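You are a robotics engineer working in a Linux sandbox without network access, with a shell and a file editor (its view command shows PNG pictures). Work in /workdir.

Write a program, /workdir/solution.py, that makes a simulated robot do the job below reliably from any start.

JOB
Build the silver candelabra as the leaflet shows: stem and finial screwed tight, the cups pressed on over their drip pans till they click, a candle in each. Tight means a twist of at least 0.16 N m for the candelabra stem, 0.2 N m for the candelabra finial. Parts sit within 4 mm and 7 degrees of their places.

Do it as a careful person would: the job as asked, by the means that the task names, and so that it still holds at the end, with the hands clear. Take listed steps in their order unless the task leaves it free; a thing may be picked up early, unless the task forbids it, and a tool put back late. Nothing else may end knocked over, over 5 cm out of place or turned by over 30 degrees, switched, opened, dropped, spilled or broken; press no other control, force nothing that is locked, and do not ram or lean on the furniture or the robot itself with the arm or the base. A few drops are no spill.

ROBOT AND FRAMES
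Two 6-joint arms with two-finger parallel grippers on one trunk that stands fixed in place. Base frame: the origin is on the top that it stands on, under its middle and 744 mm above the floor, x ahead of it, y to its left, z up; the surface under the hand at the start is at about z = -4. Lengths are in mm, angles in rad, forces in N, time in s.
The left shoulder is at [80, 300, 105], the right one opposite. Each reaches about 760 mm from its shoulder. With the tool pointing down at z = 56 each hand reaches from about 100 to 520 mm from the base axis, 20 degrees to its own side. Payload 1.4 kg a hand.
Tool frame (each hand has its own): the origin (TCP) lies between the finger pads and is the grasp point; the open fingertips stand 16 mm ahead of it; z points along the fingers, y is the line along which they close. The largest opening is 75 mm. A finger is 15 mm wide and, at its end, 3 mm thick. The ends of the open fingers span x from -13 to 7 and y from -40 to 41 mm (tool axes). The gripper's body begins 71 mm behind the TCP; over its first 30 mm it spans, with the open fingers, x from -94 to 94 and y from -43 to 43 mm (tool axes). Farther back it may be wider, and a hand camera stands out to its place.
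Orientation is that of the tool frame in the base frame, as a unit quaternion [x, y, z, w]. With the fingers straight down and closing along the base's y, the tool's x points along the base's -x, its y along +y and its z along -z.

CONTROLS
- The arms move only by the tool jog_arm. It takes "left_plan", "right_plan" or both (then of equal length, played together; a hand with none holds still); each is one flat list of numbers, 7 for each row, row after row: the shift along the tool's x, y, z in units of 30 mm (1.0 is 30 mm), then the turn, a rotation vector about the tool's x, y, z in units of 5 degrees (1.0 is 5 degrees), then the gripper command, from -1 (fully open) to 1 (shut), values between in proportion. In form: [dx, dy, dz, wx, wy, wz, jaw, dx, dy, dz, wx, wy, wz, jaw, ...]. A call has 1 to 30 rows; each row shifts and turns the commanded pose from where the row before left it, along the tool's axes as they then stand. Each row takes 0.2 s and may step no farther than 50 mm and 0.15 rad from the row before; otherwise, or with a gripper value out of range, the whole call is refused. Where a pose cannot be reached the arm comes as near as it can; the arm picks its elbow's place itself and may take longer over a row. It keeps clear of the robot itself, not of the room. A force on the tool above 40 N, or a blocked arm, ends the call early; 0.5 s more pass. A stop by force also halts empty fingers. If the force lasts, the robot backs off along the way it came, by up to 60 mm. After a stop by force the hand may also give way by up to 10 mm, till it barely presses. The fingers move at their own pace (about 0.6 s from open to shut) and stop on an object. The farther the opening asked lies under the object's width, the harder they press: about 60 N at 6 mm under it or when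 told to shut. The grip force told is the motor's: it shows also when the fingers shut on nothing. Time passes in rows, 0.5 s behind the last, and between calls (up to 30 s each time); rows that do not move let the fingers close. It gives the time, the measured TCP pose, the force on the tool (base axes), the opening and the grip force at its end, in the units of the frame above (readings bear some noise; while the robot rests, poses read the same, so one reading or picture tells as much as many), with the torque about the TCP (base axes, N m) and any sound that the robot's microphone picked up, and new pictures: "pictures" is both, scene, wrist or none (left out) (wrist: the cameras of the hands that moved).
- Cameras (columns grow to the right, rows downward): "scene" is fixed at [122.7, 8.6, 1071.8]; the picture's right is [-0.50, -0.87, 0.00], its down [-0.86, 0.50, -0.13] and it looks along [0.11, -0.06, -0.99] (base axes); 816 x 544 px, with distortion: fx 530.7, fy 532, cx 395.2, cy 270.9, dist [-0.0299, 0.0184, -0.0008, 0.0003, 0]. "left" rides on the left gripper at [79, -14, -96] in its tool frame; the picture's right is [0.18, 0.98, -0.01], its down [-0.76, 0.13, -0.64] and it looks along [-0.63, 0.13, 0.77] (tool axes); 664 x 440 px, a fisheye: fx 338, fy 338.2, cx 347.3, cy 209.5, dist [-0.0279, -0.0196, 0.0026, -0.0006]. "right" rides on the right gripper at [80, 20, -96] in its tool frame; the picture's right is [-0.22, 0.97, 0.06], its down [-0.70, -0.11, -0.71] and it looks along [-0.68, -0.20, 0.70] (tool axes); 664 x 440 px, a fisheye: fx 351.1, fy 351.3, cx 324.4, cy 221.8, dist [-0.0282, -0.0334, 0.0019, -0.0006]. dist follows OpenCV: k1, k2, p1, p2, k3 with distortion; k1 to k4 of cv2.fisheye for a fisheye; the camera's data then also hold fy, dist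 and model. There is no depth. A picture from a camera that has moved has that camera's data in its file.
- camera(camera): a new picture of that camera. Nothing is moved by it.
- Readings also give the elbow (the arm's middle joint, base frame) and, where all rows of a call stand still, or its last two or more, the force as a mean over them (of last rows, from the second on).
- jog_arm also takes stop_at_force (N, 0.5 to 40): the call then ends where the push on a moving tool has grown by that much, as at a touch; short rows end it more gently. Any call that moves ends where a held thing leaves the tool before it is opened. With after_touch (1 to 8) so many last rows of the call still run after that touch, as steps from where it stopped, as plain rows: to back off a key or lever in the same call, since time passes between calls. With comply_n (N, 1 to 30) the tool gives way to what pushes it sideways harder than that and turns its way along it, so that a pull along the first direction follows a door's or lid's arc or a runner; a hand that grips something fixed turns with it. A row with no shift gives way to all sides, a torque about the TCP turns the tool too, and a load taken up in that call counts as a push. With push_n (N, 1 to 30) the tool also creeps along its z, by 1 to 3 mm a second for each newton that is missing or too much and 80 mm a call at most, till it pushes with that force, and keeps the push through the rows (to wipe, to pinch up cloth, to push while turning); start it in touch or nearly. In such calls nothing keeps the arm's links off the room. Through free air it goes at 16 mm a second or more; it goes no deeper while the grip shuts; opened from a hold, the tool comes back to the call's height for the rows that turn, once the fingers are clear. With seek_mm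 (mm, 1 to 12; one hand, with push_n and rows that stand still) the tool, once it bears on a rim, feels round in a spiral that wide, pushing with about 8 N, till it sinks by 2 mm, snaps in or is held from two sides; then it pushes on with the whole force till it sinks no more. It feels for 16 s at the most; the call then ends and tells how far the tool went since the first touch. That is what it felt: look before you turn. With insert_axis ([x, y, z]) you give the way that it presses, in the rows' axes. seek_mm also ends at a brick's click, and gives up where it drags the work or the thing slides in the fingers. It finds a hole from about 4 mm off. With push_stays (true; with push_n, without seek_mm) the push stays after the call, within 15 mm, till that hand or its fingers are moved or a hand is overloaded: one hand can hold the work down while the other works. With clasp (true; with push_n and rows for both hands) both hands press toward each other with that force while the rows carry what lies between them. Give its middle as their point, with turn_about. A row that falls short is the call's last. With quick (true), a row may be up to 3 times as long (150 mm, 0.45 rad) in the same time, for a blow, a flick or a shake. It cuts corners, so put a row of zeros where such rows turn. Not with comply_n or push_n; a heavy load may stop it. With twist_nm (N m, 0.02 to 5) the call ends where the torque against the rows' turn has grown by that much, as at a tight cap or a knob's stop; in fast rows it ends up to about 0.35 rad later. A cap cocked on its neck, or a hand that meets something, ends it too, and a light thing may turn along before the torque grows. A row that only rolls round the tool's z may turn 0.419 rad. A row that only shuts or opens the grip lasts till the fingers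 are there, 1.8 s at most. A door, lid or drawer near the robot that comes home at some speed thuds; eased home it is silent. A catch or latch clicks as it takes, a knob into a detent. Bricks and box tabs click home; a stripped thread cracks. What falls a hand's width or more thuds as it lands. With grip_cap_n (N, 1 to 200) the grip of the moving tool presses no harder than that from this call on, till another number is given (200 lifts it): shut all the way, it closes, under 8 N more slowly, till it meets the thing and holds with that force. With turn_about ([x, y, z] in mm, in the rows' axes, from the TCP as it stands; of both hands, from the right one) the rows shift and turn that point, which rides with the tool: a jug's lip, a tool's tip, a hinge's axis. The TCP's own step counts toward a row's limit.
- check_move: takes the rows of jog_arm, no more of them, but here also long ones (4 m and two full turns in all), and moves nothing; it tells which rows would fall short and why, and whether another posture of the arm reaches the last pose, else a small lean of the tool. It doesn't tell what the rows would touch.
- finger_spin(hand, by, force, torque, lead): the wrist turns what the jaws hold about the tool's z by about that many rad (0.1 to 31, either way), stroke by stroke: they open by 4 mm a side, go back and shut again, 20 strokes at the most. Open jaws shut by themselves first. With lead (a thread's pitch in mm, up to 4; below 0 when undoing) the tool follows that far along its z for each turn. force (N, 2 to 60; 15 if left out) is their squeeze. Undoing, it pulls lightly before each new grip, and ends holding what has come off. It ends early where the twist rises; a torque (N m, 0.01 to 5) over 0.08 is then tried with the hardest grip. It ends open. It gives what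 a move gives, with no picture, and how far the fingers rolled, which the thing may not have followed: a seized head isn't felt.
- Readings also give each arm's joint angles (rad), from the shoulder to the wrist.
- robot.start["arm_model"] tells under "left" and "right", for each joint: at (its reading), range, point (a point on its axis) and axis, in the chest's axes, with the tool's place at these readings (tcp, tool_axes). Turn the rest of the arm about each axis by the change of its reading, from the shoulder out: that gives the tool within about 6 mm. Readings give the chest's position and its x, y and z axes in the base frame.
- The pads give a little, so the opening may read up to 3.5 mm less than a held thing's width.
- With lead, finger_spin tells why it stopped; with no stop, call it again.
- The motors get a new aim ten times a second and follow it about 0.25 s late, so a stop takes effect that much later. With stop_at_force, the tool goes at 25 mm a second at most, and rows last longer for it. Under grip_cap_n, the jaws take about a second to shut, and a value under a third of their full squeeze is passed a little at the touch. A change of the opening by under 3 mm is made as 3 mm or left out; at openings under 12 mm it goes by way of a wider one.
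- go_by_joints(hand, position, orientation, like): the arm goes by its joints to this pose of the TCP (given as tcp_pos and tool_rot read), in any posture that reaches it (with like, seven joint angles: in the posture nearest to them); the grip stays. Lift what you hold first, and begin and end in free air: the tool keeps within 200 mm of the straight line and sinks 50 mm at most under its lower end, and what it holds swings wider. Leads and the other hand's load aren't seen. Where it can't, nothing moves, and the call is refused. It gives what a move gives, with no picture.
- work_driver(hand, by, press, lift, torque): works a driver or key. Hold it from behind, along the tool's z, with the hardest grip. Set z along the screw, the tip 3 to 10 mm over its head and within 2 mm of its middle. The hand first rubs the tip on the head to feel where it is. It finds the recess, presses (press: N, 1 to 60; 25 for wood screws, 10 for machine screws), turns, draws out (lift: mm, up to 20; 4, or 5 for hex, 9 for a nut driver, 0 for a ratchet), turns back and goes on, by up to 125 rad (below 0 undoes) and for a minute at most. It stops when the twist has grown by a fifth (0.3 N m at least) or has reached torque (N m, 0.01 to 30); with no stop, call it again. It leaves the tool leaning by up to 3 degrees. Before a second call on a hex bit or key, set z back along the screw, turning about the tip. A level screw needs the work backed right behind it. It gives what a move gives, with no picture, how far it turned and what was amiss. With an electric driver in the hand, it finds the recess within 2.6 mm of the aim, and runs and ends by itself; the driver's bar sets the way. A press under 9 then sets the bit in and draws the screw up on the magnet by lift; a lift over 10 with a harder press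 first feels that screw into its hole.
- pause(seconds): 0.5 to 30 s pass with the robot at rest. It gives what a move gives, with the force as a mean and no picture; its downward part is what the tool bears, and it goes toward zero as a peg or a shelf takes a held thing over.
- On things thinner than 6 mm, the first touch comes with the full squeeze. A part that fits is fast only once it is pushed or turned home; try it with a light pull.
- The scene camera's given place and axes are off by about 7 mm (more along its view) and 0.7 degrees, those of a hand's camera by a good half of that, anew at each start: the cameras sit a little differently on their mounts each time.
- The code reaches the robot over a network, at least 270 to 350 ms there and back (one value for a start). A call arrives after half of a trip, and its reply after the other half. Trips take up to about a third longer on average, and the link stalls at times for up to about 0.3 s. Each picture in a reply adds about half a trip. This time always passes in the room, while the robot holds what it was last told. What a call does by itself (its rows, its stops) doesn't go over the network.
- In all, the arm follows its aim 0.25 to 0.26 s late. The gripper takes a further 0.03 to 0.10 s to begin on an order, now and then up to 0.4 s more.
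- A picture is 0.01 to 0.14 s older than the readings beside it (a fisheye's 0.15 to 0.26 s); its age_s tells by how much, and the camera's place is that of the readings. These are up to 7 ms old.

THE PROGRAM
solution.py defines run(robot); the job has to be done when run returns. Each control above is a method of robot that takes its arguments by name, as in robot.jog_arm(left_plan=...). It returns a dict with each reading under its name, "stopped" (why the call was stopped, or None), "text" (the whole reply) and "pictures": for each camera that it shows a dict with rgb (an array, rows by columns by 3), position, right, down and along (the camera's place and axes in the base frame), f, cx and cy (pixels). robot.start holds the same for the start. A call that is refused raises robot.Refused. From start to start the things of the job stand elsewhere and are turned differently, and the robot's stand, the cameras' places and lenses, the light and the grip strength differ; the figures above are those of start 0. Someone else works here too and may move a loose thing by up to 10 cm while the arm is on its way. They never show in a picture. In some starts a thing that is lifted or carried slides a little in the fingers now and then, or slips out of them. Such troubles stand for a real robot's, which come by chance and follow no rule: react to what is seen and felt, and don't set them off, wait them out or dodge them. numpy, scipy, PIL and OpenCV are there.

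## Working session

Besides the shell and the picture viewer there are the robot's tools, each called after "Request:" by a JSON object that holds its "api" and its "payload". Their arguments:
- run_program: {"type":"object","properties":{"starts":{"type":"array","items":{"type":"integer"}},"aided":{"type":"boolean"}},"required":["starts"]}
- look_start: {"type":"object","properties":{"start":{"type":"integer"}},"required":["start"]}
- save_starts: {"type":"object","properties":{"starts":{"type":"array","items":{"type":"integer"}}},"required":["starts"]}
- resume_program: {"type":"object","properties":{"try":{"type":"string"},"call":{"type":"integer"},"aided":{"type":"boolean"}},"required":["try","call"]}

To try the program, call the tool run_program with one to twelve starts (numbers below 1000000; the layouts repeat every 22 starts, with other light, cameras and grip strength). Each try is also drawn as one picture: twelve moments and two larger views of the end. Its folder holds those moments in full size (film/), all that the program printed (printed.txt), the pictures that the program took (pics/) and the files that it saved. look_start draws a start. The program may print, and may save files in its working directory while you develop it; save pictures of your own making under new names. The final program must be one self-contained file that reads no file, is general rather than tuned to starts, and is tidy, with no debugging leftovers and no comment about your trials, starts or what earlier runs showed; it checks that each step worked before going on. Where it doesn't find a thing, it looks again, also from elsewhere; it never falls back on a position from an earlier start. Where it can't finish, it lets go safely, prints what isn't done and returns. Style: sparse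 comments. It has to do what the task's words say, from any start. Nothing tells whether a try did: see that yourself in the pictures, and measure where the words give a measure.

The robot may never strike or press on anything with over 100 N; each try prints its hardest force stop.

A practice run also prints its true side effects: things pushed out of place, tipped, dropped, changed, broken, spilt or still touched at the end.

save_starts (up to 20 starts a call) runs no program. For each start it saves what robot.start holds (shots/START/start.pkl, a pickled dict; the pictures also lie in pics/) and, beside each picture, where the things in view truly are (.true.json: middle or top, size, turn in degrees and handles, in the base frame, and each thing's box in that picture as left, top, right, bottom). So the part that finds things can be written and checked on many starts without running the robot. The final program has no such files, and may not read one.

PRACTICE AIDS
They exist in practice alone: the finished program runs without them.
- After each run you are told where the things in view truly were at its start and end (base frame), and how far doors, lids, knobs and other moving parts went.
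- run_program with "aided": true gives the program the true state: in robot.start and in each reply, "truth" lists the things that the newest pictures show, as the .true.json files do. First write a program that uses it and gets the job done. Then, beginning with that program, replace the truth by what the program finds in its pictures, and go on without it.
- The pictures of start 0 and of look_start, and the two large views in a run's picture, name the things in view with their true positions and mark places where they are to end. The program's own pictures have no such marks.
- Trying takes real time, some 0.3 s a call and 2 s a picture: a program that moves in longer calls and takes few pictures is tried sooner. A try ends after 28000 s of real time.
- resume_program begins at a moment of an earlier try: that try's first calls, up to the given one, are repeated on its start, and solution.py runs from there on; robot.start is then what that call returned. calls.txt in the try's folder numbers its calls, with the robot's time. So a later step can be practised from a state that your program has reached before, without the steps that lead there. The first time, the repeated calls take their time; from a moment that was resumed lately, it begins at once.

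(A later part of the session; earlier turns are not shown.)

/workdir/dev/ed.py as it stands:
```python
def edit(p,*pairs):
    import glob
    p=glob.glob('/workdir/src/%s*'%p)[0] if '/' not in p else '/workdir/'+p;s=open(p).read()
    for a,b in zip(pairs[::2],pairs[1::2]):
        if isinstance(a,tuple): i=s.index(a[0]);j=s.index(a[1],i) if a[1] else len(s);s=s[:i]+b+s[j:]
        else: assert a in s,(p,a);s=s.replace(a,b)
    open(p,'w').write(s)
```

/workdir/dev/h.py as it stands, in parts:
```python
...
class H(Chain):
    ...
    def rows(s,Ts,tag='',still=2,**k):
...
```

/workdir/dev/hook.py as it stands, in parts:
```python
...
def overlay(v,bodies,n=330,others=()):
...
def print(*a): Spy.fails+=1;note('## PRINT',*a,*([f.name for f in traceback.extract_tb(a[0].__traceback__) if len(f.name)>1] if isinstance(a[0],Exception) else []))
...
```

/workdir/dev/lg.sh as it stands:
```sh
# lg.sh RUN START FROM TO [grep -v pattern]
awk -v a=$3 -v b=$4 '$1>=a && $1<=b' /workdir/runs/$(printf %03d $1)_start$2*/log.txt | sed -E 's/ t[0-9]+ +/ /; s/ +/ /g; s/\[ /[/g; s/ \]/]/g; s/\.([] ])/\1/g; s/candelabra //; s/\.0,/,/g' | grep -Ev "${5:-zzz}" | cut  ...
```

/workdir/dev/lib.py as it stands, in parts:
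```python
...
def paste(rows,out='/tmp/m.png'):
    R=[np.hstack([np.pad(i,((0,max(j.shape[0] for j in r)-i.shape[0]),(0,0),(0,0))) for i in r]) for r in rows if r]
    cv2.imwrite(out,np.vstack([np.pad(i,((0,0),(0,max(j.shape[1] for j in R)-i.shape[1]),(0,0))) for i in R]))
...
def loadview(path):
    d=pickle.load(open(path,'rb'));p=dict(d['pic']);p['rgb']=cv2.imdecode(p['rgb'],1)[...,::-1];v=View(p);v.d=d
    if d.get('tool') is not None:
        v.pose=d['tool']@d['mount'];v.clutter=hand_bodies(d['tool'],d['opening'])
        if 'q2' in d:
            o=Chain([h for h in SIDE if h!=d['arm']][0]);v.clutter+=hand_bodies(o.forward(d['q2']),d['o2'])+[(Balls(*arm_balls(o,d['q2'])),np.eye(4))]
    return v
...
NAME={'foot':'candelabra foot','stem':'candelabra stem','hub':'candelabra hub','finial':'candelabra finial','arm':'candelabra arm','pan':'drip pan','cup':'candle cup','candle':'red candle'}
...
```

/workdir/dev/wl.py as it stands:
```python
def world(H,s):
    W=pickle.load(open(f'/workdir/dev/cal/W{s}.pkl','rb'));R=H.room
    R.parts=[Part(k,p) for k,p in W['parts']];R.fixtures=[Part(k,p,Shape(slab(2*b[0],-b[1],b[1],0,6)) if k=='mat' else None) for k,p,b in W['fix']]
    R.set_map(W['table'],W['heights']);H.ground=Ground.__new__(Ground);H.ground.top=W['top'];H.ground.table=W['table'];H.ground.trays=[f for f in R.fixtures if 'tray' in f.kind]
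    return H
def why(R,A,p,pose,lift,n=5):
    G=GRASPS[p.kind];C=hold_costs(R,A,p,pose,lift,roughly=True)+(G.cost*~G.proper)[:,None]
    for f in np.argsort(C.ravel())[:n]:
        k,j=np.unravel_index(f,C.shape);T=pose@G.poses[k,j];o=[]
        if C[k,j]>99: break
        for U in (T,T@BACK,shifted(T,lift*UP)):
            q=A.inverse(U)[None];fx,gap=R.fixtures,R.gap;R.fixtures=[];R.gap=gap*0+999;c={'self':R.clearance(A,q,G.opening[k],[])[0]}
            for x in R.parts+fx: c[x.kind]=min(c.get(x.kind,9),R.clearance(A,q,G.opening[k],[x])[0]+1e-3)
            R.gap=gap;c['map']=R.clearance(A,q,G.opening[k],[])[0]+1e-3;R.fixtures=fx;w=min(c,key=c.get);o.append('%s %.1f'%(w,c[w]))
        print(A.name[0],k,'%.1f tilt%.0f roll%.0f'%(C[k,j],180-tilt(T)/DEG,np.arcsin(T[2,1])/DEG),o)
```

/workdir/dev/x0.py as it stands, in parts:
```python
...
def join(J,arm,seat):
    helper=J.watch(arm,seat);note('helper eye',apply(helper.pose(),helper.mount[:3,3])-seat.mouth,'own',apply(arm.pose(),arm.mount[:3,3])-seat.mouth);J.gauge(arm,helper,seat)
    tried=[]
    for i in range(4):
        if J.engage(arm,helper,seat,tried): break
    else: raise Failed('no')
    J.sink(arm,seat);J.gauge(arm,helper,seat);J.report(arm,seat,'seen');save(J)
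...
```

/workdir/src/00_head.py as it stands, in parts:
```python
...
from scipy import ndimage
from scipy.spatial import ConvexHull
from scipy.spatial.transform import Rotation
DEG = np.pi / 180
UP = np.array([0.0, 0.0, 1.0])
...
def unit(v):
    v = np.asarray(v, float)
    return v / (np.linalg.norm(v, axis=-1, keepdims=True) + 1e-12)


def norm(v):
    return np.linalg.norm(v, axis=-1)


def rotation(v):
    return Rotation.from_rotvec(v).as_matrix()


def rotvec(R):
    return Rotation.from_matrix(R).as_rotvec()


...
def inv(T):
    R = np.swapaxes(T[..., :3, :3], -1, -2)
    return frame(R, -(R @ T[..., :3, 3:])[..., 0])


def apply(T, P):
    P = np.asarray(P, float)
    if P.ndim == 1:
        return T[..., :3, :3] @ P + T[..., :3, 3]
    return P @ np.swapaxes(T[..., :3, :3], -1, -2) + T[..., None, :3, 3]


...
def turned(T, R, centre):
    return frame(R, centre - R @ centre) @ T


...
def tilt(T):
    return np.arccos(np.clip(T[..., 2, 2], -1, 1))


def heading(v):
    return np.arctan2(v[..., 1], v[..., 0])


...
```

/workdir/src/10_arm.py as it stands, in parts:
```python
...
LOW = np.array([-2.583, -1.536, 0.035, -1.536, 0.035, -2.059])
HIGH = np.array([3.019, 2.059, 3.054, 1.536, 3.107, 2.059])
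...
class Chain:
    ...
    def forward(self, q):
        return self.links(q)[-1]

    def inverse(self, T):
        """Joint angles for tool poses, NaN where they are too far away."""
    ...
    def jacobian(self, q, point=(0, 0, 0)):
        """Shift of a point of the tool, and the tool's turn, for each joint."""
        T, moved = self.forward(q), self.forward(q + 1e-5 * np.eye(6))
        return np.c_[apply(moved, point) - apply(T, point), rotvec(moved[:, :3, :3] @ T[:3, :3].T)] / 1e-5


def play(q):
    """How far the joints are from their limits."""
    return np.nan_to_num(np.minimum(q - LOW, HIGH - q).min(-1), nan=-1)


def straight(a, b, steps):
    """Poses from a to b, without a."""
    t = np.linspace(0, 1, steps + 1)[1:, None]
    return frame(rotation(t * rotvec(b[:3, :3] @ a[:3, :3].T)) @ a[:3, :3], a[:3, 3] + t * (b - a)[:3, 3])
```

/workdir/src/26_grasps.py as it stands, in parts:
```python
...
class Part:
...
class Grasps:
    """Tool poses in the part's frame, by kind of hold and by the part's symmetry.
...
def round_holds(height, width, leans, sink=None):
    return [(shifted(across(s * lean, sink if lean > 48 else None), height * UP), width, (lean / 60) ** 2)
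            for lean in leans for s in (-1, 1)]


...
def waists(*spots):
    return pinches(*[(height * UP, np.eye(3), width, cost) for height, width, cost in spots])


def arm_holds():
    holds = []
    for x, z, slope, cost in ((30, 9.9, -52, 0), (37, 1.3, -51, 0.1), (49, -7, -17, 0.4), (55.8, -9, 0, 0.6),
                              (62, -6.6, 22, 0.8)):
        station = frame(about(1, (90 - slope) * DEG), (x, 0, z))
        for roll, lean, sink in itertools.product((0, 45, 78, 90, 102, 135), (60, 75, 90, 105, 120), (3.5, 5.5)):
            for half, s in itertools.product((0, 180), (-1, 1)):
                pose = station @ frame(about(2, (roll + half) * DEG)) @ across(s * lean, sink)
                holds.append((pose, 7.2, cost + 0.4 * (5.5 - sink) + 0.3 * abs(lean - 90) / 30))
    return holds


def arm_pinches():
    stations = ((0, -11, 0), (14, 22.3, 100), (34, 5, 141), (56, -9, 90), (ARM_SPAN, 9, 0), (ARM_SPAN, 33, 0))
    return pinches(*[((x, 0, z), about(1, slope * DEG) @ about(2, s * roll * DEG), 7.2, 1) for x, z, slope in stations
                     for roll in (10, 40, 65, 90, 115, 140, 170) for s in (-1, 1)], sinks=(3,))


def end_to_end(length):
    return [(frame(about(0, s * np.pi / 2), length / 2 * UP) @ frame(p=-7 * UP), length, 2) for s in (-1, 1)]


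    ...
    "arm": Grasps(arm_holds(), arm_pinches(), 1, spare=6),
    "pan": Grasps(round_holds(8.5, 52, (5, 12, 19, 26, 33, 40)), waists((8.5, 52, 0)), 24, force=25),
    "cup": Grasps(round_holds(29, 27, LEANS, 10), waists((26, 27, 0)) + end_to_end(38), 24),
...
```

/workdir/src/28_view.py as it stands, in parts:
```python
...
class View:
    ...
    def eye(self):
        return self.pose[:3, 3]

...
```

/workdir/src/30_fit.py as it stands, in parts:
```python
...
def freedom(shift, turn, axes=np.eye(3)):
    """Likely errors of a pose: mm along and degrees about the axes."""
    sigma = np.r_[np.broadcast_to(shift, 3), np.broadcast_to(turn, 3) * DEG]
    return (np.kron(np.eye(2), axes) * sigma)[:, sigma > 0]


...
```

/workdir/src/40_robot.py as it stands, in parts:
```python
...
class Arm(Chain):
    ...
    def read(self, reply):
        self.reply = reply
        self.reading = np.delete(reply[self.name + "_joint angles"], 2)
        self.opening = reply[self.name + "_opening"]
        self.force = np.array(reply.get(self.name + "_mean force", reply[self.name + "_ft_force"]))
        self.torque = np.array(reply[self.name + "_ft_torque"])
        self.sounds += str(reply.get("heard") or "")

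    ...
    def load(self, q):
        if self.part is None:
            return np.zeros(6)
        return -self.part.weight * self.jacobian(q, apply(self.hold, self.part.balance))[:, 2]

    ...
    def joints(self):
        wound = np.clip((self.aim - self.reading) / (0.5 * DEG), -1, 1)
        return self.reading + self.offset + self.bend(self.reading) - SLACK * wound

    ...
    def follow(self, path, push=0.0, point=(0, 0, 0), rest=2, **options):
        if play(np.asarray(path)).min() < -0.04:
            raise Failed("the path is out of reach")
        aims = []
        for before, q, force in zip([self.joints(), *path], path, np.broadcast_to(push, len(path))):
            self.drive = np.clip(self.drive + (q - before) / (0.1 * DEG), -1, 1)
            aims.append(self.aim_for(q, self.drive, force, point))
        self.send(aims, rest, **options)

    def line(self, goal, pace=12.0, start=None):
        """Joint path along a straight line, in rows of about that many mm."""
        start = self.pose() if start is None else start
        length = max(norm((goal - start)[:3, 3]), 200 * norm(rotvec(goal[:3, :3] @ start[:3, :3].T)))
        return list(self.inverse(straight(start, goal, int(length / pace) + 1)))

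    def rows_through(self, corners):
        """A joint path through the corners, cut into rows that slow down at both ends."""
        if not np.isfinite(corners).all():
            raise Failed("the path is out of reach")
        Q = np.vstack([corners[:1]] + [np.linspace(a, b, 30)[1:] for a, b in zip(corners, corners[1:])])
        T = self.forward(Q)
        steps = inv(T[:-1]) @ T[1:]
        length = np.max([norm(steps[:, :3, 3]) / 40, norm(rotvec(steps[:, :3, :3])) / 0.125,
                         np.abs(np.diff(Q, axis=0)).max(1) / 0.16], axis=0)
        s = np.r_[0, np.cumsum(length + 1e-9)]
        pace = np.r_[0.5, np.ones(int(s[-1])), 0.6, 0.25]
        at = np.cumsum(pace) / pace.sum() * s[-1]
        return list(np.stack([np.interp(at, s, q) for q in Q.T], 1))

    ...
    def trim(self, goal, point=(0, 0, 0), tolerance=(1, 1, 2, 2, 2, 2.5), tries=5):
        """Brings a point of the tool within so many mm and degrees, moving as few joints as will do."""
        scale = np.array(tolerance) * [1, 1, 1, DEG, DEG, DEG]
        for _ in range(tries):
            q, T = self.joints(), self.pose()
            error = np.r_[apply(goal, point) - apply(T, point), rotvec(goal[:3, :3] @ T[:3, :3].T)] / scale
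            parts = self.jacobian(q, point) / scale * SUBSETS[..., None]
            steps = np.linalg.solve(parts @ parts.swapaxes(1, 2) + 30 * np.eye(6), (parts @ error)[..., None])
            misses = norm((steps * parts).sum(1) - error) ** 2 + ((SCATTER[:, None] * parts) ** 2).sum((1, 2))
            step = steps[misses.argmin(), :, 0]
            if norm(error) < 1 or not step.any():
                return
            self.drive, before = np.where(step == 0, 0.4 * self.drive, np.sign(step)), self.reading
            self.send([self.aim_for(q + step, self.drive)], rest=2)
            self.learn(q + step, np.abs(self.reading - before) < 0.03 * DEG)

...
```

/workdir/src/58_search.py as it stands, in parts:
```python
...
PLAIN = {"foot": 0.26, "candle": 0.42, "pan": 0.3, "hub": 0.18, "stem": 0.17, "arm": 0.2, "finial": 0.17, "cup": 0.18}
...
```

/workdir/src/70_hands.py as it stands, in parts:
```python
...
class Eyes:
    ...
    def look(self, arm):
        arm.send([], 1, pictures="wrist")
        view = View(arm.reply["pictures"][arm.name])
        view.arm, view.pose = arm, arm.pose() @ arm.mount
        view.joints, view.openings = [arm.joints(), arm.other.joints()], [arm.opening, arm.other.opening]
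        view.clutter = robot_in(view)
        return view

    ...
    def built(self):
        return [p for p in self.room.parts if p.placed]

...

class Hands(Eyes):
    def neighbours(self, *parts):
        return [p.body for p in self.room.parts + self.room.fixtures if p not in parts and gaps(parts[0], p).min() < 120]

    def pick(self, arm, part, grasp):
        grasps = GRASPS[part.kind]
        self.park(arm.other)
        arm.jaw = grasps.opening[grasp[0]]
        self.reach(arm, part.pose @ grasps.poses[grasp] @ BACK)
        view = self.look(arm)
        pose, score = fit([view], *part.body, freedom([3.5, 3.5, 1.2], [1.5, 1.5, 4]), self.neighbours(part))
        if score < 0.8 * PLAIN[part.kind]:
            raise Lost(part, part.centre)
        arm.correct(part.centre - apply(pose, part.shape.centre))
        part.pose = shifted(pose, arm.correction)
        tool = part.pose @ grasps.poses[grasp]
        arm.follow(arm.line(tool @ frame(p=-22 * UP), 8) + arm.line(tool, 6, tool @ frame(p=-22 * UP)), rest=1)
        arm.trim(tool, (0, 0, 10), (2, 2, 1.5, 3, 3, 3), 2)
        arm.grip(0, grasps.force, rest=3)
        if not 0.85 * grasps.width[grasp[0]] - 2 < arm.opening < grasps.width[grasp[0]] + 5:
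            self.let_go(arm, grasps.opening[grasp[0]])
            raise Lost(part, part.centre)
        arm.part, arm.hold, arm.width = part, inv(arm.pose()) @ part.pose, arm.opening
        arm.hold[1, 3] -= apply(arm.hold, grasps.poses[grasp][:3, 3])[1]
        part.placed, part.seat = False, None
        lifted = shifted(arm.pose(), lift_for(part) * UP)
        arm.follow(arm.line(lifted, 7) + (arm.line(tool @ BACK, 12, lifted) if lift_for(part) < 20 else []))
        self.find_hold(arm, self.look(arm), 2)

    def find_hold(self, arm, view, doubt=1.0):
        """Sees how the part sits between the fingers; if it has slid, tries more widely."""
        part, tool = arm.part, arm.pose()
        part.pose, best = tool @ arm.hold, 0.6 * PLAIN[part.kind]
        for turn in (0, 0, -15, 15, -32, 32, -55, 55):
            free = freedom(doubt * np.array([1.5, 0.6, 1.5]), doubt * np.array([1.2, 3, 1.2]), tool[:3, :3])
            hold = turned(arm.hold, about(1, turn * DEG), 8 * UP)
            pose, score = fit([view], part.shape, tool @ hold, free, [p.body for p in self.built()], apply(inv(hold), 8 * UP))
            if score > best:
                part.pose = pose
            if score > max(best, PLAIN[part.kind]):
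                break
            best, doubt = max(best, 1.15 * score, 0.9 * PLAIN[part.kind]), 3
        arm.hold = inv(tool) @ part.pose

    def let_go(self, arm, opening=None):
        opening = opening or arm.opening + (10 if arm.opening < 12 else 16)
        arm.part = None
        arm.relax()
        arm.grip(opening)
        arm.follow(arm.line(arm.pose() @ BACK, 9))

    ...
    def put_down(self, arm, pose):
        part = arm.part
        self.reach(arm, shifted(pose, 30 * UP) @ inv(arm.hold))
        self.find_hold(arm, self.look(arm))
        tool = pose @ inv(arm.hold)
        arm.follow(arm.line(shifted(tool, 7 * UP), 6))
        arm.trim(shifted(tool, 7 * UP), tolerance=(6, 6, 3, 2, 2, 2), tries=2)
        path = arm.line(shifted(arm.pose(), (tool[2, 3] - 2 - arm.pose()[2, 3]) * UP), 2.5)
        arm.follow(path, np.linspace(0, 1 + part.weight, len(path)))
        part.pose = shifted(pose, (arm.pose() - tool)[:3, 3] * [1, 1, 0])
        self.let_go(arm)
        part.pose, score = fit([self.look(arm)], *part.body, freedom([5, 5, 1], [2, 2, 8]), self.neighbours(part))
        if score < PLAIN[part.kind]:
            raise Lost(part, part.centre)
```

```bash
cd /workdir && cat dev/mock.py dev/dry.py | cut -c1-260
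```

```text
# kinematic mock: python3 dev/mock.py [-v] S...
exec(open('/workdir/dev/lib.py').read());exec(open('/workdir/dev/wl.py').read())
VERB='-v' in sys.argv
class M:
    class Refused(Exception): pass
    def __init__(s):
        s.start=pickle.load(open('/workdir/shots/0/start.pkl','rb'));s.r=dict(s.start,stopped=None);s.c={h:Chain(h) for h in SIDE};s.w=0;s.strokes=0
        for h in SIDE: s.start[h+'_joint angles']=s.r[h+'_joint angles']=np.insert(PARKED,2,0)
    def jog_arm(s,**k):
        for h,c in s.c.items():
            T=c.forward(np.delete(s.r[h+'_joint angles'],2))
            for r in np.reshape(k.get(h+'_plan',[]),(-1,7)):
                assert norm(r[:3])<=5/3 and norm(r[3:6])<=1.718,r
                T=T@frame(rotation(r[3:6]*5*DEG),r[:3]*30);s.r[h+'_opening']=37.5*(1-r[6]) or s.w;s.r['time']+=.2
            s.r[h+'_joint angles']=np.insert(c.inverse(T),2,0)
        s.r['time']+=.85;s.strokes+='twist_nm' in k
        return dict(s.r,heard='snap',stopped='torque' if 'twist_nm' in k and s.strokes%3!=1 else None)
    def go_by_joints(s,**k): s.r['time']+=1;return dict(s.r)
FRICTION*=0;SLACK*=0;FLEX*=0;STIFFNESS*=1e6
def fit(v,g,p,*a,**k): return p,.5
Eyes.look=lambda s,a:type('V',(),dict(arm=a,pose=a.pose()@a.mount,eye=(a.pose()@a.mount)[:3,3]))()
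Ground.register=lambda s,v:v;Chart.merit=lambda *a:2;Eyes.explore=lambda s:None;Fitter.report=lambda *a:None
O=[]
def wrapm(cls,name,before):
    f=getattr(cls,name)
    def g(*a,**k): before(*a,**k);return f(*a,**k)
    setattr(cls,name,g)
def carry(s,part,picks,place,costs):
    if sum(o[:2]==part.kind[:2] for o in O)>11: raise Stuck('loop')
    t=picks+costs[...,None];a,k,j=np.unravel_index(t.argmin(),t.shape);G=GRASPS[part.kind];rb.w=G.width[k];seat=isinstance(place,Seat)
    if VERB: print(part.kind,part.centre,'lr'[a],k,'pick %.1f place %.1f'%(picks[a,k,j],costs[a,k]),'seat' if seat else 'table',(place.pose if seat else place)[:3,3],'lean %.0f'%(180-tilt(G.poses[k,0])/DEG),'cpu %.0f'%(time.time()-t0),flush=True)
    O.append(part.kind[:2]+'lr'[a].upper()+'^'*part.placed+('' if seat else '_')+('[%.0f,%.0f]'%(picks[a,k,j],costs[a,k]) if max(picks[a,k,j],costs[a,k])>3.5 else ''))
wrapm(Builder,'carry',carry);wrapm(Builder,'screw',lambda s,p:setattr(rb,'w',GRASPS[p.kind].width[0]))
def rec(s,t):
    O.append('!(%s)'%t)
    if VERB: import traceback;print(*[f.name for f in traceback.extract_tb(t.__traceback__)])
    if sum(o[0]=='!' for o in O)>3: raise Stuck('mock')
wrapm(Builder,'recover',rec)
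_e=Fitter.engage
def engage(s,a,h,seat,t): _e(s,a,h,seat,t);a.follow(a.line(seat.pose@inv(a.hold)));return True
Fitter.engage=engage;Fitter.sink=lambda *a:0
_w=Fitter.watch
def watch(*a):
    h=_w(*a)
    if not h: O.append('nohelper')
    return h
Fitter.watch=watch
_g=Fitter.grip_for_turning
def gft(*a): r=_g(*a);O.append('%s%.0f'%(r[0].name[0],np.ptp(r[2])/DEG));return r
Fitter.grip_for_turning=gft
if __name__=='__main__':
  for s in [int(a) for a in sys.argv[1:] if a!='-v']:
    rb=M();B=world(Builder(rb),s);O.clear();t0=time.time()
    for p in B.room.parts:
        p.merit=2
        if p.kind=='cup' and tilt(p.pose)>1.85: p.pose=shifted(resting('cup')[0][3],[130,-60,B.room.table])
    try:
        with contextlib.redirect_stdout(sys.stdout if VERB else None): B.build()
    except Stuck as e: O.append('STUCK %s'%e)
    print(s,'cpu%.0f t%.0f'%(time.time()-t0,rb.r['time']),*O,flush=True)
# dry run of hook + src on the mock (first stages only)
import shutil
__name__='dry';src=open('/workdir/dev/mock.py').read()
exec(src.replace("Eyes.look=lambda","_=lambda").replace("Eyes.explore=lambda s:None","Eyes.explore=lambda s:world(s,0)"))
exec(open('/workdir/dev/hook.py').read())
shutil.rmtree('/workdir/runs/dry',ignore_errors=True);os.makedirs('/workdir/runs/dry');os.chdir('/workdir/runs/dry')
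rb=M();STOP=lambda k,B:k=='finial';run(rb);RESUME='dry/'+sorted(glob.glob('s0*'))[-2];run(rb)
os.system("grep -A12 '##' log.txt | head -30; grep '#' log.txt | tail -4")
```

```bash
cd /workdir && cat dev/t13.py dev/t14.py dev/wl.py dev/xs.py | cut -c1-300; export OMP_NUM_THREADS=1; python3 dev/t14.py 2>&1 | cut -c1-200 | tail -30
```

```text
exec(open('/workdir/dev/lib.py').read());import re,collections
D=sum([pickle.load(open(f'/workdir/runs/026_start{s}/self.pkl','rb')) for s in (0,1)],[])
0 and print(collections.Counter(re.sub(r'[\d.]+','N',t)[:110] for _,_,t in D).most_common(6))
hit,free=[],[]
for h,P,t in D:
    m=re.search(r"row (\d+): the arm would meet the robot's body",t)
    if m: hit.append((h,P[int(m[1])]));free.append((h,P[int(m[1])-1]))
    elif 'every row' in t: free.append((h,P[-1]))
print(len(hit),len(free))
G={'fore':range(16,22),'j5':range(22,24),'j4':[24],'barrel':range(25,29),'cam':[29],'brk':range(30,35),'plate':range(35,50)}
def feats(h,q):
    a=Chain(h);b,r=arm_balls(a,q);T=a.forward(q);F=FINGER_POINTS+[0,37.5,0];F=apply(T,np.vstack([F,F*[1,-1,1]]))
    o={}
    for g,ix in [*G.items(),('fing',None)]:
        P,rr=(F,np.zeros(len(F))) if ix is None else (b[list(ix)],r[list(ix)])
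        if g not in('fore',): o[g+'-upper']=(norm(P[:,None]-b[:14])-r[:14]-rr[:,None]).min()
        if g in('cam','brk','plate','fing'): o[g+'-fore']=(norm(P[:,None]-b[16:22])-r[16:22]-rr[:,None]).min()
        o[g+'-base']=(norm(P-a.base+70*UP)-42-rr).min()
        o[g+'-slab']=(SHAPES['plate'].distance(P-a.base*[1,1,0])-rr).min()
    return o
if __name__=='__main__':
  H=[feats(*x) for x in hit];Fr=[feats(*x) for x in free]
  for k in H[0]:
    f=np.sort([x[k] for x in Fr]);hh=np.array([x[k] for x in H if min(x,key=x.get)==k])
    print('%-13s free min'%k,f[:4].round(),'hit n',len(hh),np.percentile(hh,[10,50,90,100]).round() if len(hh) else '')
exec(open('/workdir/dev/lib.py').read());import re,collections
D=pickle.load(open('/workdir/runs/028_start0/self.pkl','rb'))
hit,free=[],[]
for h,P,t,o in D:
    m=re.search(r"row (\d+): the arm would meet the other",t)
    if m: hit.append((h,P[int(m[1])],o));free.append((h,P[int(m[1])-1],o))
    elif 'every row' in t: free.append((h,P[-1],o))
print(len(hit),len(free))
G={'sh':range(2),'up':range(2,14),'elb':range(14,16),'fore':range(16,22),'wrist':range(22,25),'barrel':range(25,29),'cam':range(29,35),'plate':range(35,50),'fing':range(50,50+2*len(FINGER_POINTS))}
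def pts(a,q):
    b,r=arm_balls(a,q);F=FINGER_POINTS+[0,37.5,0];F=apply(a.forward(q),np.vstack([F,F*[1,-1,1]]));return np.vstack([b,F]),np.r_[r,np.zeros(len(F))]
def feats(h,q,oq):
    P,r=pts(Chain(h),q);O,_=pts(Chain([x for x in SIDE if x!=h][0]),oq);d=norm(P[:,None]-O)-r[:,None]-r;o={}
    for a in G:
        for b in G: k='-'.join(sorted([a,b]));o[k]=min(o.get(k,999),d[np.ix_(list(G[a]),list(G[b]))].min())
    return o
H=[feats(*x) for x in hit];Fr=[feats(*x) for x in free]
for k in H[0]:
    f=np.sort([x[k] for x in Fr]);hh=np.array([x[k] for x in H if min(x,key=x.get)==k])
    if len(hh)>3: print('%-13s free'%k,f[[0,3]].round(),len(hh),np.percentile(hh,[10,50,90,100]).round())
def world(H,s):
    W=pickle.load(open(f'/workdir/dev/cal/W{s}.pkl','rb'));R=H.room
    R.parts=[Part(k,p) for k,p in W['parts']];R.fixtures=[Part(k,p,Shape(slab(2*b[0],-b[1],b[1],0,6)) if k=='mat' else None) for k,p,b in W['fix']]
    R.set_map(W['table'],W['heights']);H.ground=Ground.__new__(Ground);H.ground.top=W['top'];H.ground.table=W['table'];H.ground.trays=[f for f in R.fixtures if 'tray' in f.kind]
    return H
def why(R,A,p,pose,lift,n=5):
    G=GRASPS[p.kind];C=hold_costs(R,A,p,pose,lift,roughly=True)+(G.cost*~G.proper)[:,None]
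    for f in np.argsort(C.ravel())[:n]:
        k,j=np.unravel_index(f,C.shape);T=pose@G.poses[k,j];o=[]
        if C[k,j]>99: break
        for U in (T,T@BACK,shifted(T,lift*UP)):
            q=A.inverse(U)[None];fx,gap=R.fixtures,R.gap;R.fixtures=[];R.gap=gap*0+999;c={'self':R.clearance(A,q,G.opening[k],[])[0]}
            for x in R.parts+fx: c[x.kind]=min(c.get(x.kind,9),R.clearance(A,q,G.opening[k],[x])[0]+1e-3)
            R.gap=gap;c['map']=R.clearance(A,q,G.opening[k],[])[0]+1e-3;R.fixtures=fx;w=min(c,key=c.get);o.append('%s %.1f'%(w,c[w]))
        print(A.name[0],k,'%.1f tilt%.0f roll%.0f'%(C[k,j],180-tilt(T)/DEG,np.arcsin(T[2,1])/DEG),o)
def run(robot):
    B=Builder(robot);R=B.room;R.set_map(-50.0,R.heights*0);rng=np.random.default_rng(5)
    for a in B.arms: a.follow(a.rows_through(np.array([a.joints(),PARKED])));a.settle()
    out=[]
    for a,oq,N in ((B.arms[0],PARKED,250),(B.arms[1],PARKED,150),(B.arms[0],[0.8,0.3,1.6,0.3,1.3,1.0],200),(B.arms[0],[0.8,0.0,2.0,-0.4,1.9,-1.2],200)):
      o=a.other;o.follow(o.rows_through(np.array([o.joints(),oq])));o.settle()
      for n in range(N):
        while True:
            Q=rng.uniform([0,-0.3,0.4,-1.5,0.6,-2],[1.7,1.7,2.6,1.5,2.55,2],(200,6));T=a.forward(Q)
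            ok=(T[:,2,3]>0)&(T[:,2,3]<400)&(T[:,2,2]<0.2)&(T[:,0,3]>110)&(np.abs(a.inverse(T)-Q).max(1)<1e-3)
            Q=Q[ok];b,r=arm_balls(a,Q);d=(norm(b[:,14:,None]-arm_balls(o,o.aim)[0])-r[14:,None]-r).min((1,2));Q=Q[(d>-10)&(d<55)]
            if len(Q): q=Q[0];break
        via=q+[-0.35,-0.1,0,0,0,0]
        P=np.vstack([np.linspace(a.aim,via,9),via+(q-via)*np.linspace(0,1,23)[1:,None]**0.6])
        T=a.forward(P);st=inv(T[:-1])@T[1:]
        rows=columns(st[:,:3,3]/30,rotvec(st[:,:3,:3])/(5*DEG),[-1.0]).round(9)
        try: r=robot.check_move(**{a.name+'_plan':rows.ravel().tolist()})
        except robot.Refused as e: continue
        out.append((a.name,P,r['text'],o.reading))
    pickle.dump(out,open('self.pkl','wb'))
364 769
cam-sh        free [3. 5.] 8 [-1.  2.  9. 13.]
fing-sh       free [1. 4.] 11 [-3.  7. 13. 14.]
cam-up        free [-8. -4.] 5 [ 2.  7. 24. 30.]
plate-up      free [-5.  5.] 4 [-2.  5. 25. 32.]
fing-up       free [-12.  -6.] 17 [-3.  8. 27. 30.]
elb-wrist     free [ 3. 11.] 6 [ 6. 22. 34. 38.]
elb-fing      free [12. 16.] 5 [19. 37. 43. 45.]
fore-wrist    free [11. 15.] 15 [-37. -12.  41.  49.]
fore-plate    free [14. 18.] 12 [-42. -31.  20.  33.]
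fing-fore     free [-1.  1.] 82 [-24.   4.  27.  48.]
wrist-wrist   free [-17.  17.] 6 [-52. -24. -10.  -7.]
barrel-wrist  free [10. 20.] 4 [-59. -46. -21. -15.]
cam-wrist     free [-3.  2.] 6 [-23. -10.   0.   4.]
plate-wrist   free [-7. -0.] 18 [-39. -28. -10.  -2.]
fing-wrist    free [-18.  -9.] 80 [-26. -12.   2.  12.]
barrel-plate  free [-19.  -9.] 12 [-37. -31. -17.   8.]
barrel-fing   free [-28. -28.] 42 [-28. -19.  -1.   7.]
cam-fing      free [-16. -11.] 10 [-12.  -2.   3.  31.]
```

```bash
cd /workdir && grep -n "PLAIN" src/58_search.py | head -3 && cat > /tmp/e.py <<'EOF'
exec(open('/workdir/dev/ed.py').read())
edit('00','from scipy.spatial import ConvexHull','from scipy.optimize import lsq_linear\nfrom scipy.spatial import ConvexHull')
edit('26',"((30, 9.9, -52, 0), (37, 1.3, -51, 0.1), (49, -7, -17, 0.4), (55.8, -9, 0, 0.6),\n                              (62, -6.6, 22, 0.8)):","((30, 9.9, -52, 0), (37, 1.3, -51, 0.1), (49, -7, -17, 0.4), (62, -6.6, 22, 0.8)):",
 "(34, 5, 141), (56, -9, 90),","(34, 5, 141), (49, -7, 107), (62, -6.6, 68),",
 "Grasps(round_holds(8.5, 52, (5, 12, 19, 26, 33, 40)), waists((8.5, 52, 0)), 24, force=25)",
 "Grasps(pan_holds(), waists((8.5, 52, 0)), 24, force=25, spare=7)",
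 "def end_to_end(","""def pan_holds():
    return [(pose, width, cost + fee) for height, fee in ((8.5, 0), (12.5, 1.5))
            for pose, width, cost in round_holds(height, 52, (5, 12, 19, 26, 33, 40))]


def end_to_end(""")
edit('40',("    def line(self","    def rows_through"),'''    def towards(self, poses, point=(0, 0, 0)):
        """Joint path through the poses; where a joint is at its end, the tool leans about its point instead."""
        path, scale = [self.joints()], np.array([1, 1, 1, 25, 25, 25])
        low, high = np.maximum(LOW + self.offset + 0.02, [-9, -9, 0.3, -9, -9, -9]), HIGH + self.offset - 0.02
        for goal, q in zip(poses, self.inverse(np.array(poses))):
            if not np.all((low < q) & (q < high)):
                q = path[-1]
                for _ in range(4):
                    rates = np.vstack([(self.jacobian(q, point) * scale).T, 5 * np.eye(6)])
                    q = q + lsq_linear(rates, np.r_[gap(self.forward(q), goal, point) * scale, 0 * q], (low - q, high - q)).x
            path.append(q)
        return path[1:]

    def line(self, goal, pace=12.0, start=None, point=(0, 0, 0)):
        """Joint path along a straight line, in rows of about that many mm."""
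        start = self.pose() if start is None else start
        shift, turn = norm(gap(start, goal).reshape(2, 3))
        return self.towards(straight(start, goal, int(max(shift, 200 * turn) / pace) + 1), point)

''',
"""        if play(np.asarray(path)).min() < -0.04:""","""        if play(np.asarray(path) - self.offset).min() < -0.1:""",
"""        for _ in range(tries):
            q, T = self.joints(), self.pose()
            error = np.r_[apply(goal, point) - apply(T, point), rotvec(goal[:3, :3] @ T[:3, :3].T)] / scale
""","""        goal = self.forward(self.towards([goal], point)[0])
        for _ in range(tries):
            q, error = self.joints(), gap(self.pose(), goal, point) / scale
""")
edit('10',"def straight(",'''def gap(a, b, point=(0, 0, 0)):
    """The shift of a point and the turn that lead from pose a to pose b."""
    return np.r_[apply(b, point) - apply(a, point), rotvec(b[:3, :3] @ a[:3, :3].T)]


def straight(''')
edit('70',"        self.find_hold(arm, self.look(arm), 2)","        self.find_hold(arm, [self.look(arm)], 2)",
 "self.find_hold(arm, self.look(arm))","self.find_hold(arm, [self.look(arm)])",
 ("    def find_hold(","    def let_go"),'''    def find_hold(self, arm, views, doubt=1.0):
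        """Sees how the part sits between the fingers; if it may have slid, tries more widely."""
        part, tool = arm.part, arm.pose()

        def attempt(turn, doubt):
            hold = turned(arm.hold, rotation(turn * DEG), 8 * UP)
            free = doubt * freedom([1.2, 0.6, 1.2], np.array([1.2, 2, 1.2]), tool[:3, :3])
            if len(views) > 1:
                free = np.c_[free, np.r_[2.5 * unit(tool[:3, 3] - views[0].eye), 0, 0, 0]]
            return fit(views, part.shape, tool @ hold, free, [p.body for p in self.built()], apply(inv(hold), 8 * UP))[::-1]

        score, pose = attempt(np.zeros(3), min(doubt, 0.7) if part.kind == "pan" else doubt)
        if score < 0.32:
            turns = SLIPS if part.kind == "arm" else SLIPS[:3]
            wider = max((attempt(turn, 3) for turn in [np.zeros(3), *turns, *-turns]), key=first)
            score, pose = wider if wider[0] > 1.15 * score else (score, pose)
        if score > 0.6 * PLAIN[part.kind]:
            arm.hold = inv(tool) @ pose
        part.pose = tool @ arm.hold

''',
"class Hands(Eyes):","SLIPS = np.array([(0, 15, 0), (0, 32, 0), (0, 52, 0), (18, 0, 0), (0, 0, 18), (13, 0, 13), (13, 0, -13)])\n\n\nclass Hands(Eyes):")
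EOF
python3 /tmp/e.py; grep -n "\bgap\b" src/*.py | cut -c1-140
cat > dev/t15.py <<'EOF'
# offline find_hold: python3 dev/t15.py RUN START n[,m] ...
exec(open('/workdir/dev/lib.py').read())
run=int(sys.argv[1]);rows=[]
_f=fit;SC=[]
def fit(*a,**k): r=_f(*a,**k);SC.append(r[1]);return r
for a in sys.argv[2:]:
    s,ns=a.split(':');Vs=[loadview('/workdir/runs/%03d_start%s/v%04d.pkl'%(run,s,int(n))) for n in ns.split(',')];d=Vs[0].d
    H=Hands.__new__(Hands);P=[Part(k,p) for k,p,pl in d['parts'] if pl];H.built=lambda:P
    A=type('A',(),dict(part=Part(d['held'],d['tool']@d['hold']),hold=d['hold'],pose=lambda s:d['tool']))()
    SC.clear();t=time.time();H.find_hold(A,Vs);p=A.part
    T=min([t for t in d['truth'] if NAME[p.kind][-4:] in t['name']],key=lambda t:norm(t['centre']-p.centre),default=None)
    print(a,p.kind,np.array(SC),'turn',(rotvec(A.hold[:3,:3]@d['hold'][:3,:3].T)/DEG).round(),'yaw %.0f tilt %.0f'%(heading(p.pose[:3,0])/DEG,tilt(p.pose)/DEG),T and ('T',T['yaw'],T['tilt'],(T['centre']-p.centre).round()),'%.1fs'%(time.time()-t))
    rows+=[overlay(v,[p.body],250) for v in Vs]
paste([rows[i:i+6] for i in range(0,len(rows),6)])
EOF
export OMP_NUM_THREADS=1; python3 dev/t15.py 27 0:650 0:655 0:660 0:767 0:772 3:406 3:411 3:612 3:617 3:627 3:865 14:511 14:543 14:711 2:760 11:679 | cut -c1-230
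```

```text
6:PLAIN = {"foot": 0.26, "candle": 0.42, "pan": 0.3, "hub": 0.18, "stem": 0.17, "arm": 0.2, "finial": 0.17, "cup": 0.18}
142:        return score / PLAIN[part.kind] * min(1, seen / 2.2) ** 0.5 - 0.08 * misfit
src/10_arm.py:57:def gap(a, b, point=(0, 0, 0)):
src/40_robot.py:107:                    q = q + lsq_linear(rates, np.r_[gap(self.forward(q), goal, point) * scale, 0 * q], (low - q, high - 
src/40_robot.py:114:        shift, turn = norm(gap(start, goal).reshape(2, 3))
src/40_robot.py:141:            q, error = self.joints(), gap(self.pose(), goal, point) / scale
src/50_room.py:58:        self.gap = np.float32(ndimage.distance_transform_edt(~solid) - 0.5 * ndimage.distance_transform_edt(solid)) * self
src/50_room.py:70:        return tuple(np.moveaxis(np.clip(at, 0, np.array(self.gap.shape) - 1), -1, 0))
src/50_room.py:74:        d = np.minimum(self.gap[self.cells(P)], P[..., 2] - self.table)
src/55_calibration.py:91:            gap = -np.diff((poses[..., :3, 3] + d)[..., :2], axis=1)
src/55_calibration.py:94:            J[..., 2] -= gap / (2 * heights)
src/55_calibration.py:95:            J, gap = sharpness[:, None] @ J, (sharpness @ gap.swapaxes(1, 2))[..., 0]
src/55_calibration.py:96:            weight = 1 / (1 + (norm(gap) / limit) ** 2)
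src/55_calibration.py:101:                                 rates.T @ (A.T @ (gap * weight[:, None]).ravel()) + x / sigma ** 2)
src/58_search.py:139:        gap = np.min([P[:, 2] - self.ground.table] + [gaps(part, p) for p in others])
src/58_search.py:141:        misfit = max(gap - 5, 0 if racked else -3 - gap, 0)
src/80_joining.py:52:        gap = self.room.distance(line, 10, [p for p in others if p is not seat.host]).min(1)
src/80_joining.py:53:        return (np.clip((6 - gap) / 3, 0, 3) + 3 * np.maximum(-unit(eyes - seat.mouth)[:, 2] - 0.1, 0)).reshape(tools.s
0:650 arm [0.14 0.26 0.16 0.15 0.09 0.12 0.13 0.13 0.11 0.24 0.1  0.11 0.37 0.16 0.36 0.14] turn [-14.  -1.  -8.] yaw -91 tilt 75 ('T', -91.0, 74, array([-2., -1., -3.])) 0.5s
0:655 arm [0.23 0.27 0.26 0.14 0.13 0.27 0.21 0.25 0.09 0.26 0.24 0.25 0.19 0.15 0.33 0.17] turn [-14.   2.  -9.] yaw 151 tilt 15 ('T', 152.0, 17, array([-5., -1.,  0.])) 0.5s
0:660 arm [0.26 0.28 0.27 0.19 0.13 0.31 0.23 0.31 0.11 0.3  0.35 0.26 0.38 0.15 0.39 0.23] turn [-13.   3.  -9.] yaw 153 tilt 18 ('T', 154.0, 18, array([-4., -2., -1.])) 0.5s
0:767 arm [0.14 0.19 0.15 0.15 0.08 0.12 0.11 0.11 0.14 0.19 0.09 0.08 0.2  0.14 0.37 0.13] turn [-17.  -5. -13.] yaw -42 tilt 75 ('T', -42.0, 74, array([-3., -0., -2.])) 0.5s
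0:772 arm [0.16 0.27 0.16 0.14 0.15 0.18 0.13 0.17 0.12 0.15 0.11 0.11 0.37 0.15 0.37 0.2 ] turn [-14.   8. -10.] yaw 155 tilt 16 ('T', 155.0, 17, array([-2., -1., -1.])) 0.5s
3:406 arm [0.15 0.29 0.21 0.08 0.07 0.18 0.11 0.15 0.17 0.27 0.16 0.11 0.12 0.28 0.12 0.08] turn [ 8. -4. -5.] yaw -38 tilt 5 ('T', -39.0, 4, array([ 1., -4., -2.])) 0.5s
3:411 arm [0.08 0.09 0.09 0.08 0.06 0.14 0.09 0.11 0.22 0.12 0.12 0.11 0.08 0.1  0.11 0.08] turn [ 23.  -2. -17.] yaw -26 tilt 9 ('T', -24.0, 6, array([-5., -6., -4.])) 0.5s
3:612 arm [0.24 0.26 0.24 0.22 0.1  0.24 0.17 0.18 0.16 0.25 0.24 0.23 0.31 0.19 0.29 0.31] turn [-13.   3.  -0.] yaw 146 tilt 4 ('T', 153.0, 4, array([ 3., -2., -0.])) 0.4s
3:617 arm [0.25 0.36 0.36 0.28 0.13 0.23 0.18 0.21 0.18 0.28 0.23 0.17 0.36 0.16 0.33 0.24] turn [-14.   6.  -3.] yaw 148 tilt 9 ('T', 147.0, 10, array([ 0., -6., -1.])) 0.5s
3:627 arm [0.24 0.39 0.39 0.16 0.14 0.27 0.22 0.23 0.19 0.36 0.15 0.14 0.39 0.2  0.3  0.35] turn [-13.   4.  -0.] yaw 145 tilt 5 ('T', 150.0, 4, array([ 3., -4., -0.])) 0.5s
3:865 arm [0.25 0.31 0.17 0.16 0.15 0.15 0.14 0.15 0.13 0.25 0.26 0.17 0.26 0.17 0.16 0.14] turn [-4.  7.  4.] yaw 144 tilt 4 ('T', 139.0, 4, array([-1., -8., -1.])) 0.5s
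14:511 arm [0.1  0.3  0.13 0.1  0.06 0.31 0.13 0.14 0.2  0.3  0.13 0.1  0.08 0.3  0.1  0.06] turn [13. -4. -6.] yaw -11 tilt 6 ('T', -12.0, 2, array([ 2.,  9., -1.])) 0.6s
14:543 arm [0.3  0.33 0.33 0.33 0.11 0.33 0.24 0.25 0.14 0.3  0.15 0.16 0.17 0.12 0.18 0.15] turn [1. 8. 2.] yaw -148 tilt 89 ('T', -148.0, 92, array([-1.,  2., -4.])) 0.5s
14:711 arm [0.24 0.29 0.28 0.19 0.1  0.17 0.28 0.23 0.1  0.29 0.08 0.09 0.18 0.11 0.15 0.28] turn [-2.  3.  7.] yaw -76 tilt 77 ('T', -78.0, 79, array([ 3.,  3., -3.])) 0.5s
2:760 pan [0.05 0.11 0.06 0.09 0.17 0.37 0.38 0.37] turn [ -5. -45.  -0.] yaw -55 tilt 46 ('T', 4.0, 47, array([1., 4., 0.])) 0.2s
11:679 pan [0.24 0.38 0.19 0.39 0.45 0.38 0.25 0.09] turn [-2. 48.  6.] yaw 9 tilt 54 ('T', -66.0, 1, array([ 2., -0.,  4.])) 0.2s
```

View /tmp/m.png

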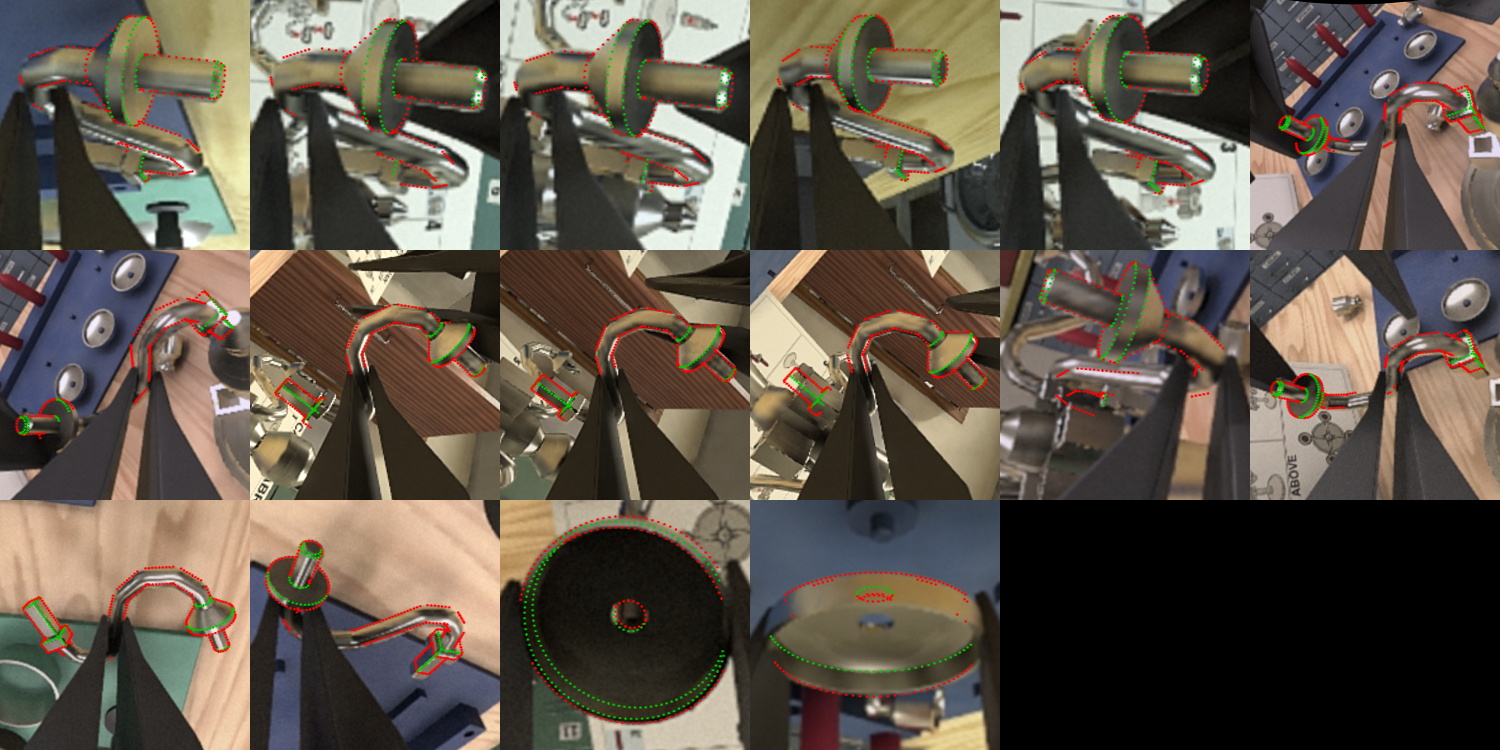

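```bash
cd /workdir && cat > /tmp/e.py <<'EOF'
exec(open('/workdir/dev/ed.py').read())
edit('10',"def gap(a, b","def difference(a, b")
edit('40',"np.r_[gap(self.forward(q), goal, point) * scale, 0 * q], (low - q, high - q)).x","np.r_[error, 0 * q], (low - q, high - q)).x",
 "                    rates = np.vstack([(self.jacobian","                    error = difference(self.forward(q), goal, point) * scale\n                    rates = np.vstack([(self.jacobian",
 "norm(gap(start","norm(difference(start","gap(self.pose(), goal","difference(self.pose(), goal")
edit('70',("    def find_hold(","    def let_go"),'''    def find_hold(self, arm, views, doubt=1.0):
        """Sees how the part sits between the fingers; if it may have slid, tries more widely."""
        part, tool = arm.part, arm.pose()

        def attempt(hold, doubt, handicap):
            free = doubt * freedom([1.2, 0.6, 1.2], np.array([1.2, 2, 1.2]), tool[:3, :3])
            if len(views) > 1:
                free = np.c_[free, np.r_[2.5 * unit(tool[:3, 3] - views[0].eye), 0, 0, 0]]
            pose, score = fit(views, part.shape, tool @ hold, free, [p.body for p in self.built()], apply(inv(hold), 8 * UP))
            return score / (handicap + (norm(difference(tool @ arm.hold, pose)[3:]) / 1.3) ** 2), inv(tool) @ pose

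        score, hold = attempt(arm.hold, min(doubt, 0.7) if part.kind == "pan" else doubt, 1)
        turns = SLIPS if part.kind == "arm" else SLIPS[:3]
        for size in (DEG, DEG / 2) if score < 0.32 else ():
            score, hold = max((score, hold), *(attempt(turned(hold, rotation(size * turn), 8 * UP), 3, 1.1)
                                               for turn in [0 * UP, *turns, *-turns]), key=first)
        if score > 0.6 * PLAIN[part.kind]:
            arm.hold = hold
        part.pose = tool @ arm.hold

''')
EOF
python3 /tmp/e.py; sed -i "s/np.array(SC),/'%.2f %.2f'%(SC[0],max(SC)),/" dev/t15.py
export OMP_NUM_THREADS=1; python3 dev/t15.py 27 0:650 0:655 3:406 3:411 3:612 3:617 3:627 3:865 14:511 14:543 14:711 2:760 11:679 | cut -c1-230; sh dev/lg.sh 027 11 670 690 | cut -c1-200
```

```text
0:650 arm 0.14 0.37 turn [-14.  -1.  -8.] yaw -91 tilt 75 ('T', -91.0, 74, array([-2., -1., -3.])) 1.0s
0:655 arm 0.23 0.34 turn [-13.   2. -11.] yaw 152 tilt 16 ('T', 152.0, 17, array([-4., -1., -1.])) 0.9s
3:406 arm 0.15 0.30 turn [ 8. -4. -5.] yaw -38 tilt 5 ('T', -39.0, 4, array([ 1., -4., -2.])) 1.0s
3:411 arm 0.08 0.31 turn [ 26.  -6. -12.] yaw -23 tilt 6 ('T', -24.0, 6, array([-5., -8., -2.])) 0.9s
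3:612 arm 0.24 0.31 turn [-13.   2.  -1.] yaw 146 tilt 5 ('T', 153.0, 4, array([ 3., -2., -0.])) 0.9s
3:617 arm 0.25 0.38 turn [-14.   7.  -3.] yaw 148 tilt 9 ('T', 147.0, 10, array([ 0., -6., -1.])) 0.9s
3:627 arm 0.24 0.41 turn [-13.   4.  -0.] yaw 145 tilt 6 ('T', 150.0, 4, array([ 3., -4., -0.])) 0.9s
3:865 arm 0.25 0.31 turn [-3.  7.  4.] yaw 144 tilt 4 ('T', 139.0, 4, array([-1., -7., -1.])) 0.9s
14:511 arm 0.10 0.31 turn [10. -4. -6.] yaw -13 tilt 5 ('T', -12.0, 2, array([ 2.,  8., -2.])) 1.0s
14:543 arm 0.30 0.33 turn [1. 8. 2.] yaw -148 tilt 89 ('T', -148.0, 92, array([-1.,  2., -4.])) 0.9s
14:711 arm 0.24 0.30 turn [-1.  1.  9.] yaw -79 tilt 79 ('T', -78.0, 79, array([ 2.,  3., -4.])) 1.0s
2:760 pan 0.05 0.38 turn [ -5. -45.  -1.] yaw -55 tilt 45 ('T', 4.0, 47, array([1., 4., 0.])) 0.4s
11:679 pan 0.24 0.46 turn [ 2. -9.  0.] yaw -1 tilt 3 ('T', -66.0, 1, array([ 2.,  1., -1.])) 0.4s
```

```bash
cd /workdir && cat > dev/yw.py <<'EOF'
# true yaw of stem/hub/finial relative to the foot over a run: python3 dev/yw.py RUN
import pickle,glob,sys,numpy as np
for d in sorted(glob.glob('/workdir/runs/%s*'%sys.argv[1])):
    last=None;o=[]
    for f in sorted(glob.glob(d+'/v*.pkl')):
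        D=pickle.load(open(f,'rb'))
        if not any(k=='finial' and pl for k,p,pl in D['parts']): continue
        T={k:t for t in D['truth'] for k in ('foot','stem','hub','finial') if t['name'].endswith('candelabra '+k)}
        if len(T)<4: continue
        y=np.array([T[k]['yaw'] for k in ('foot','stem','hub','finial')]);v=np.r_[T['foot']['centre'][:2],y[0],(np.diff(y)+180)%360-180].round()
        if last is None or np.abs(v-last).max()>1.5: o.append('%d:%s'%(int(f[-8:-4]),' '.join('%d'%a for a in v)));last=v
    print(d[-11:],' | '.join(o[:14]))
EOF
python3 dev/yw.py 027 | cut -c1-420; sh dev/lg.sh 027 2 1000 1100 | tail -42 | cut -c1-170
```

```text
/027_start0 357:420 -41 -115 173 90 57 | 462:419 -42 -115 172 89 48
027_start11 280:370 -106 95 -57 -22 92 | 380:370 -106 95 -55 -22 81
027_start14 398:365 75 -105 174 -177 -110 | 498:360 74 -111 175 -176 -121
027_start15 353:362 -195 130 5 78 -150 | 448:362 -195 130 7 78 -153 | 492:422 -168 124 8 78 -154
/027_start2 437:340 -128 -139 -55 57 23 | 532:340 -128 -139 -56 58 14 | 981:340 -128 -139 -54 57 15
/027_start3 293:260 -4 107 -12 128 -44 | 393:260 -4 107 -13 127 -52 | 658:254 -18 120 -7 128 -53 | 887:254 -18 120 -7 126 -51 | 893:249 -17 120 -7 127 -52
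```

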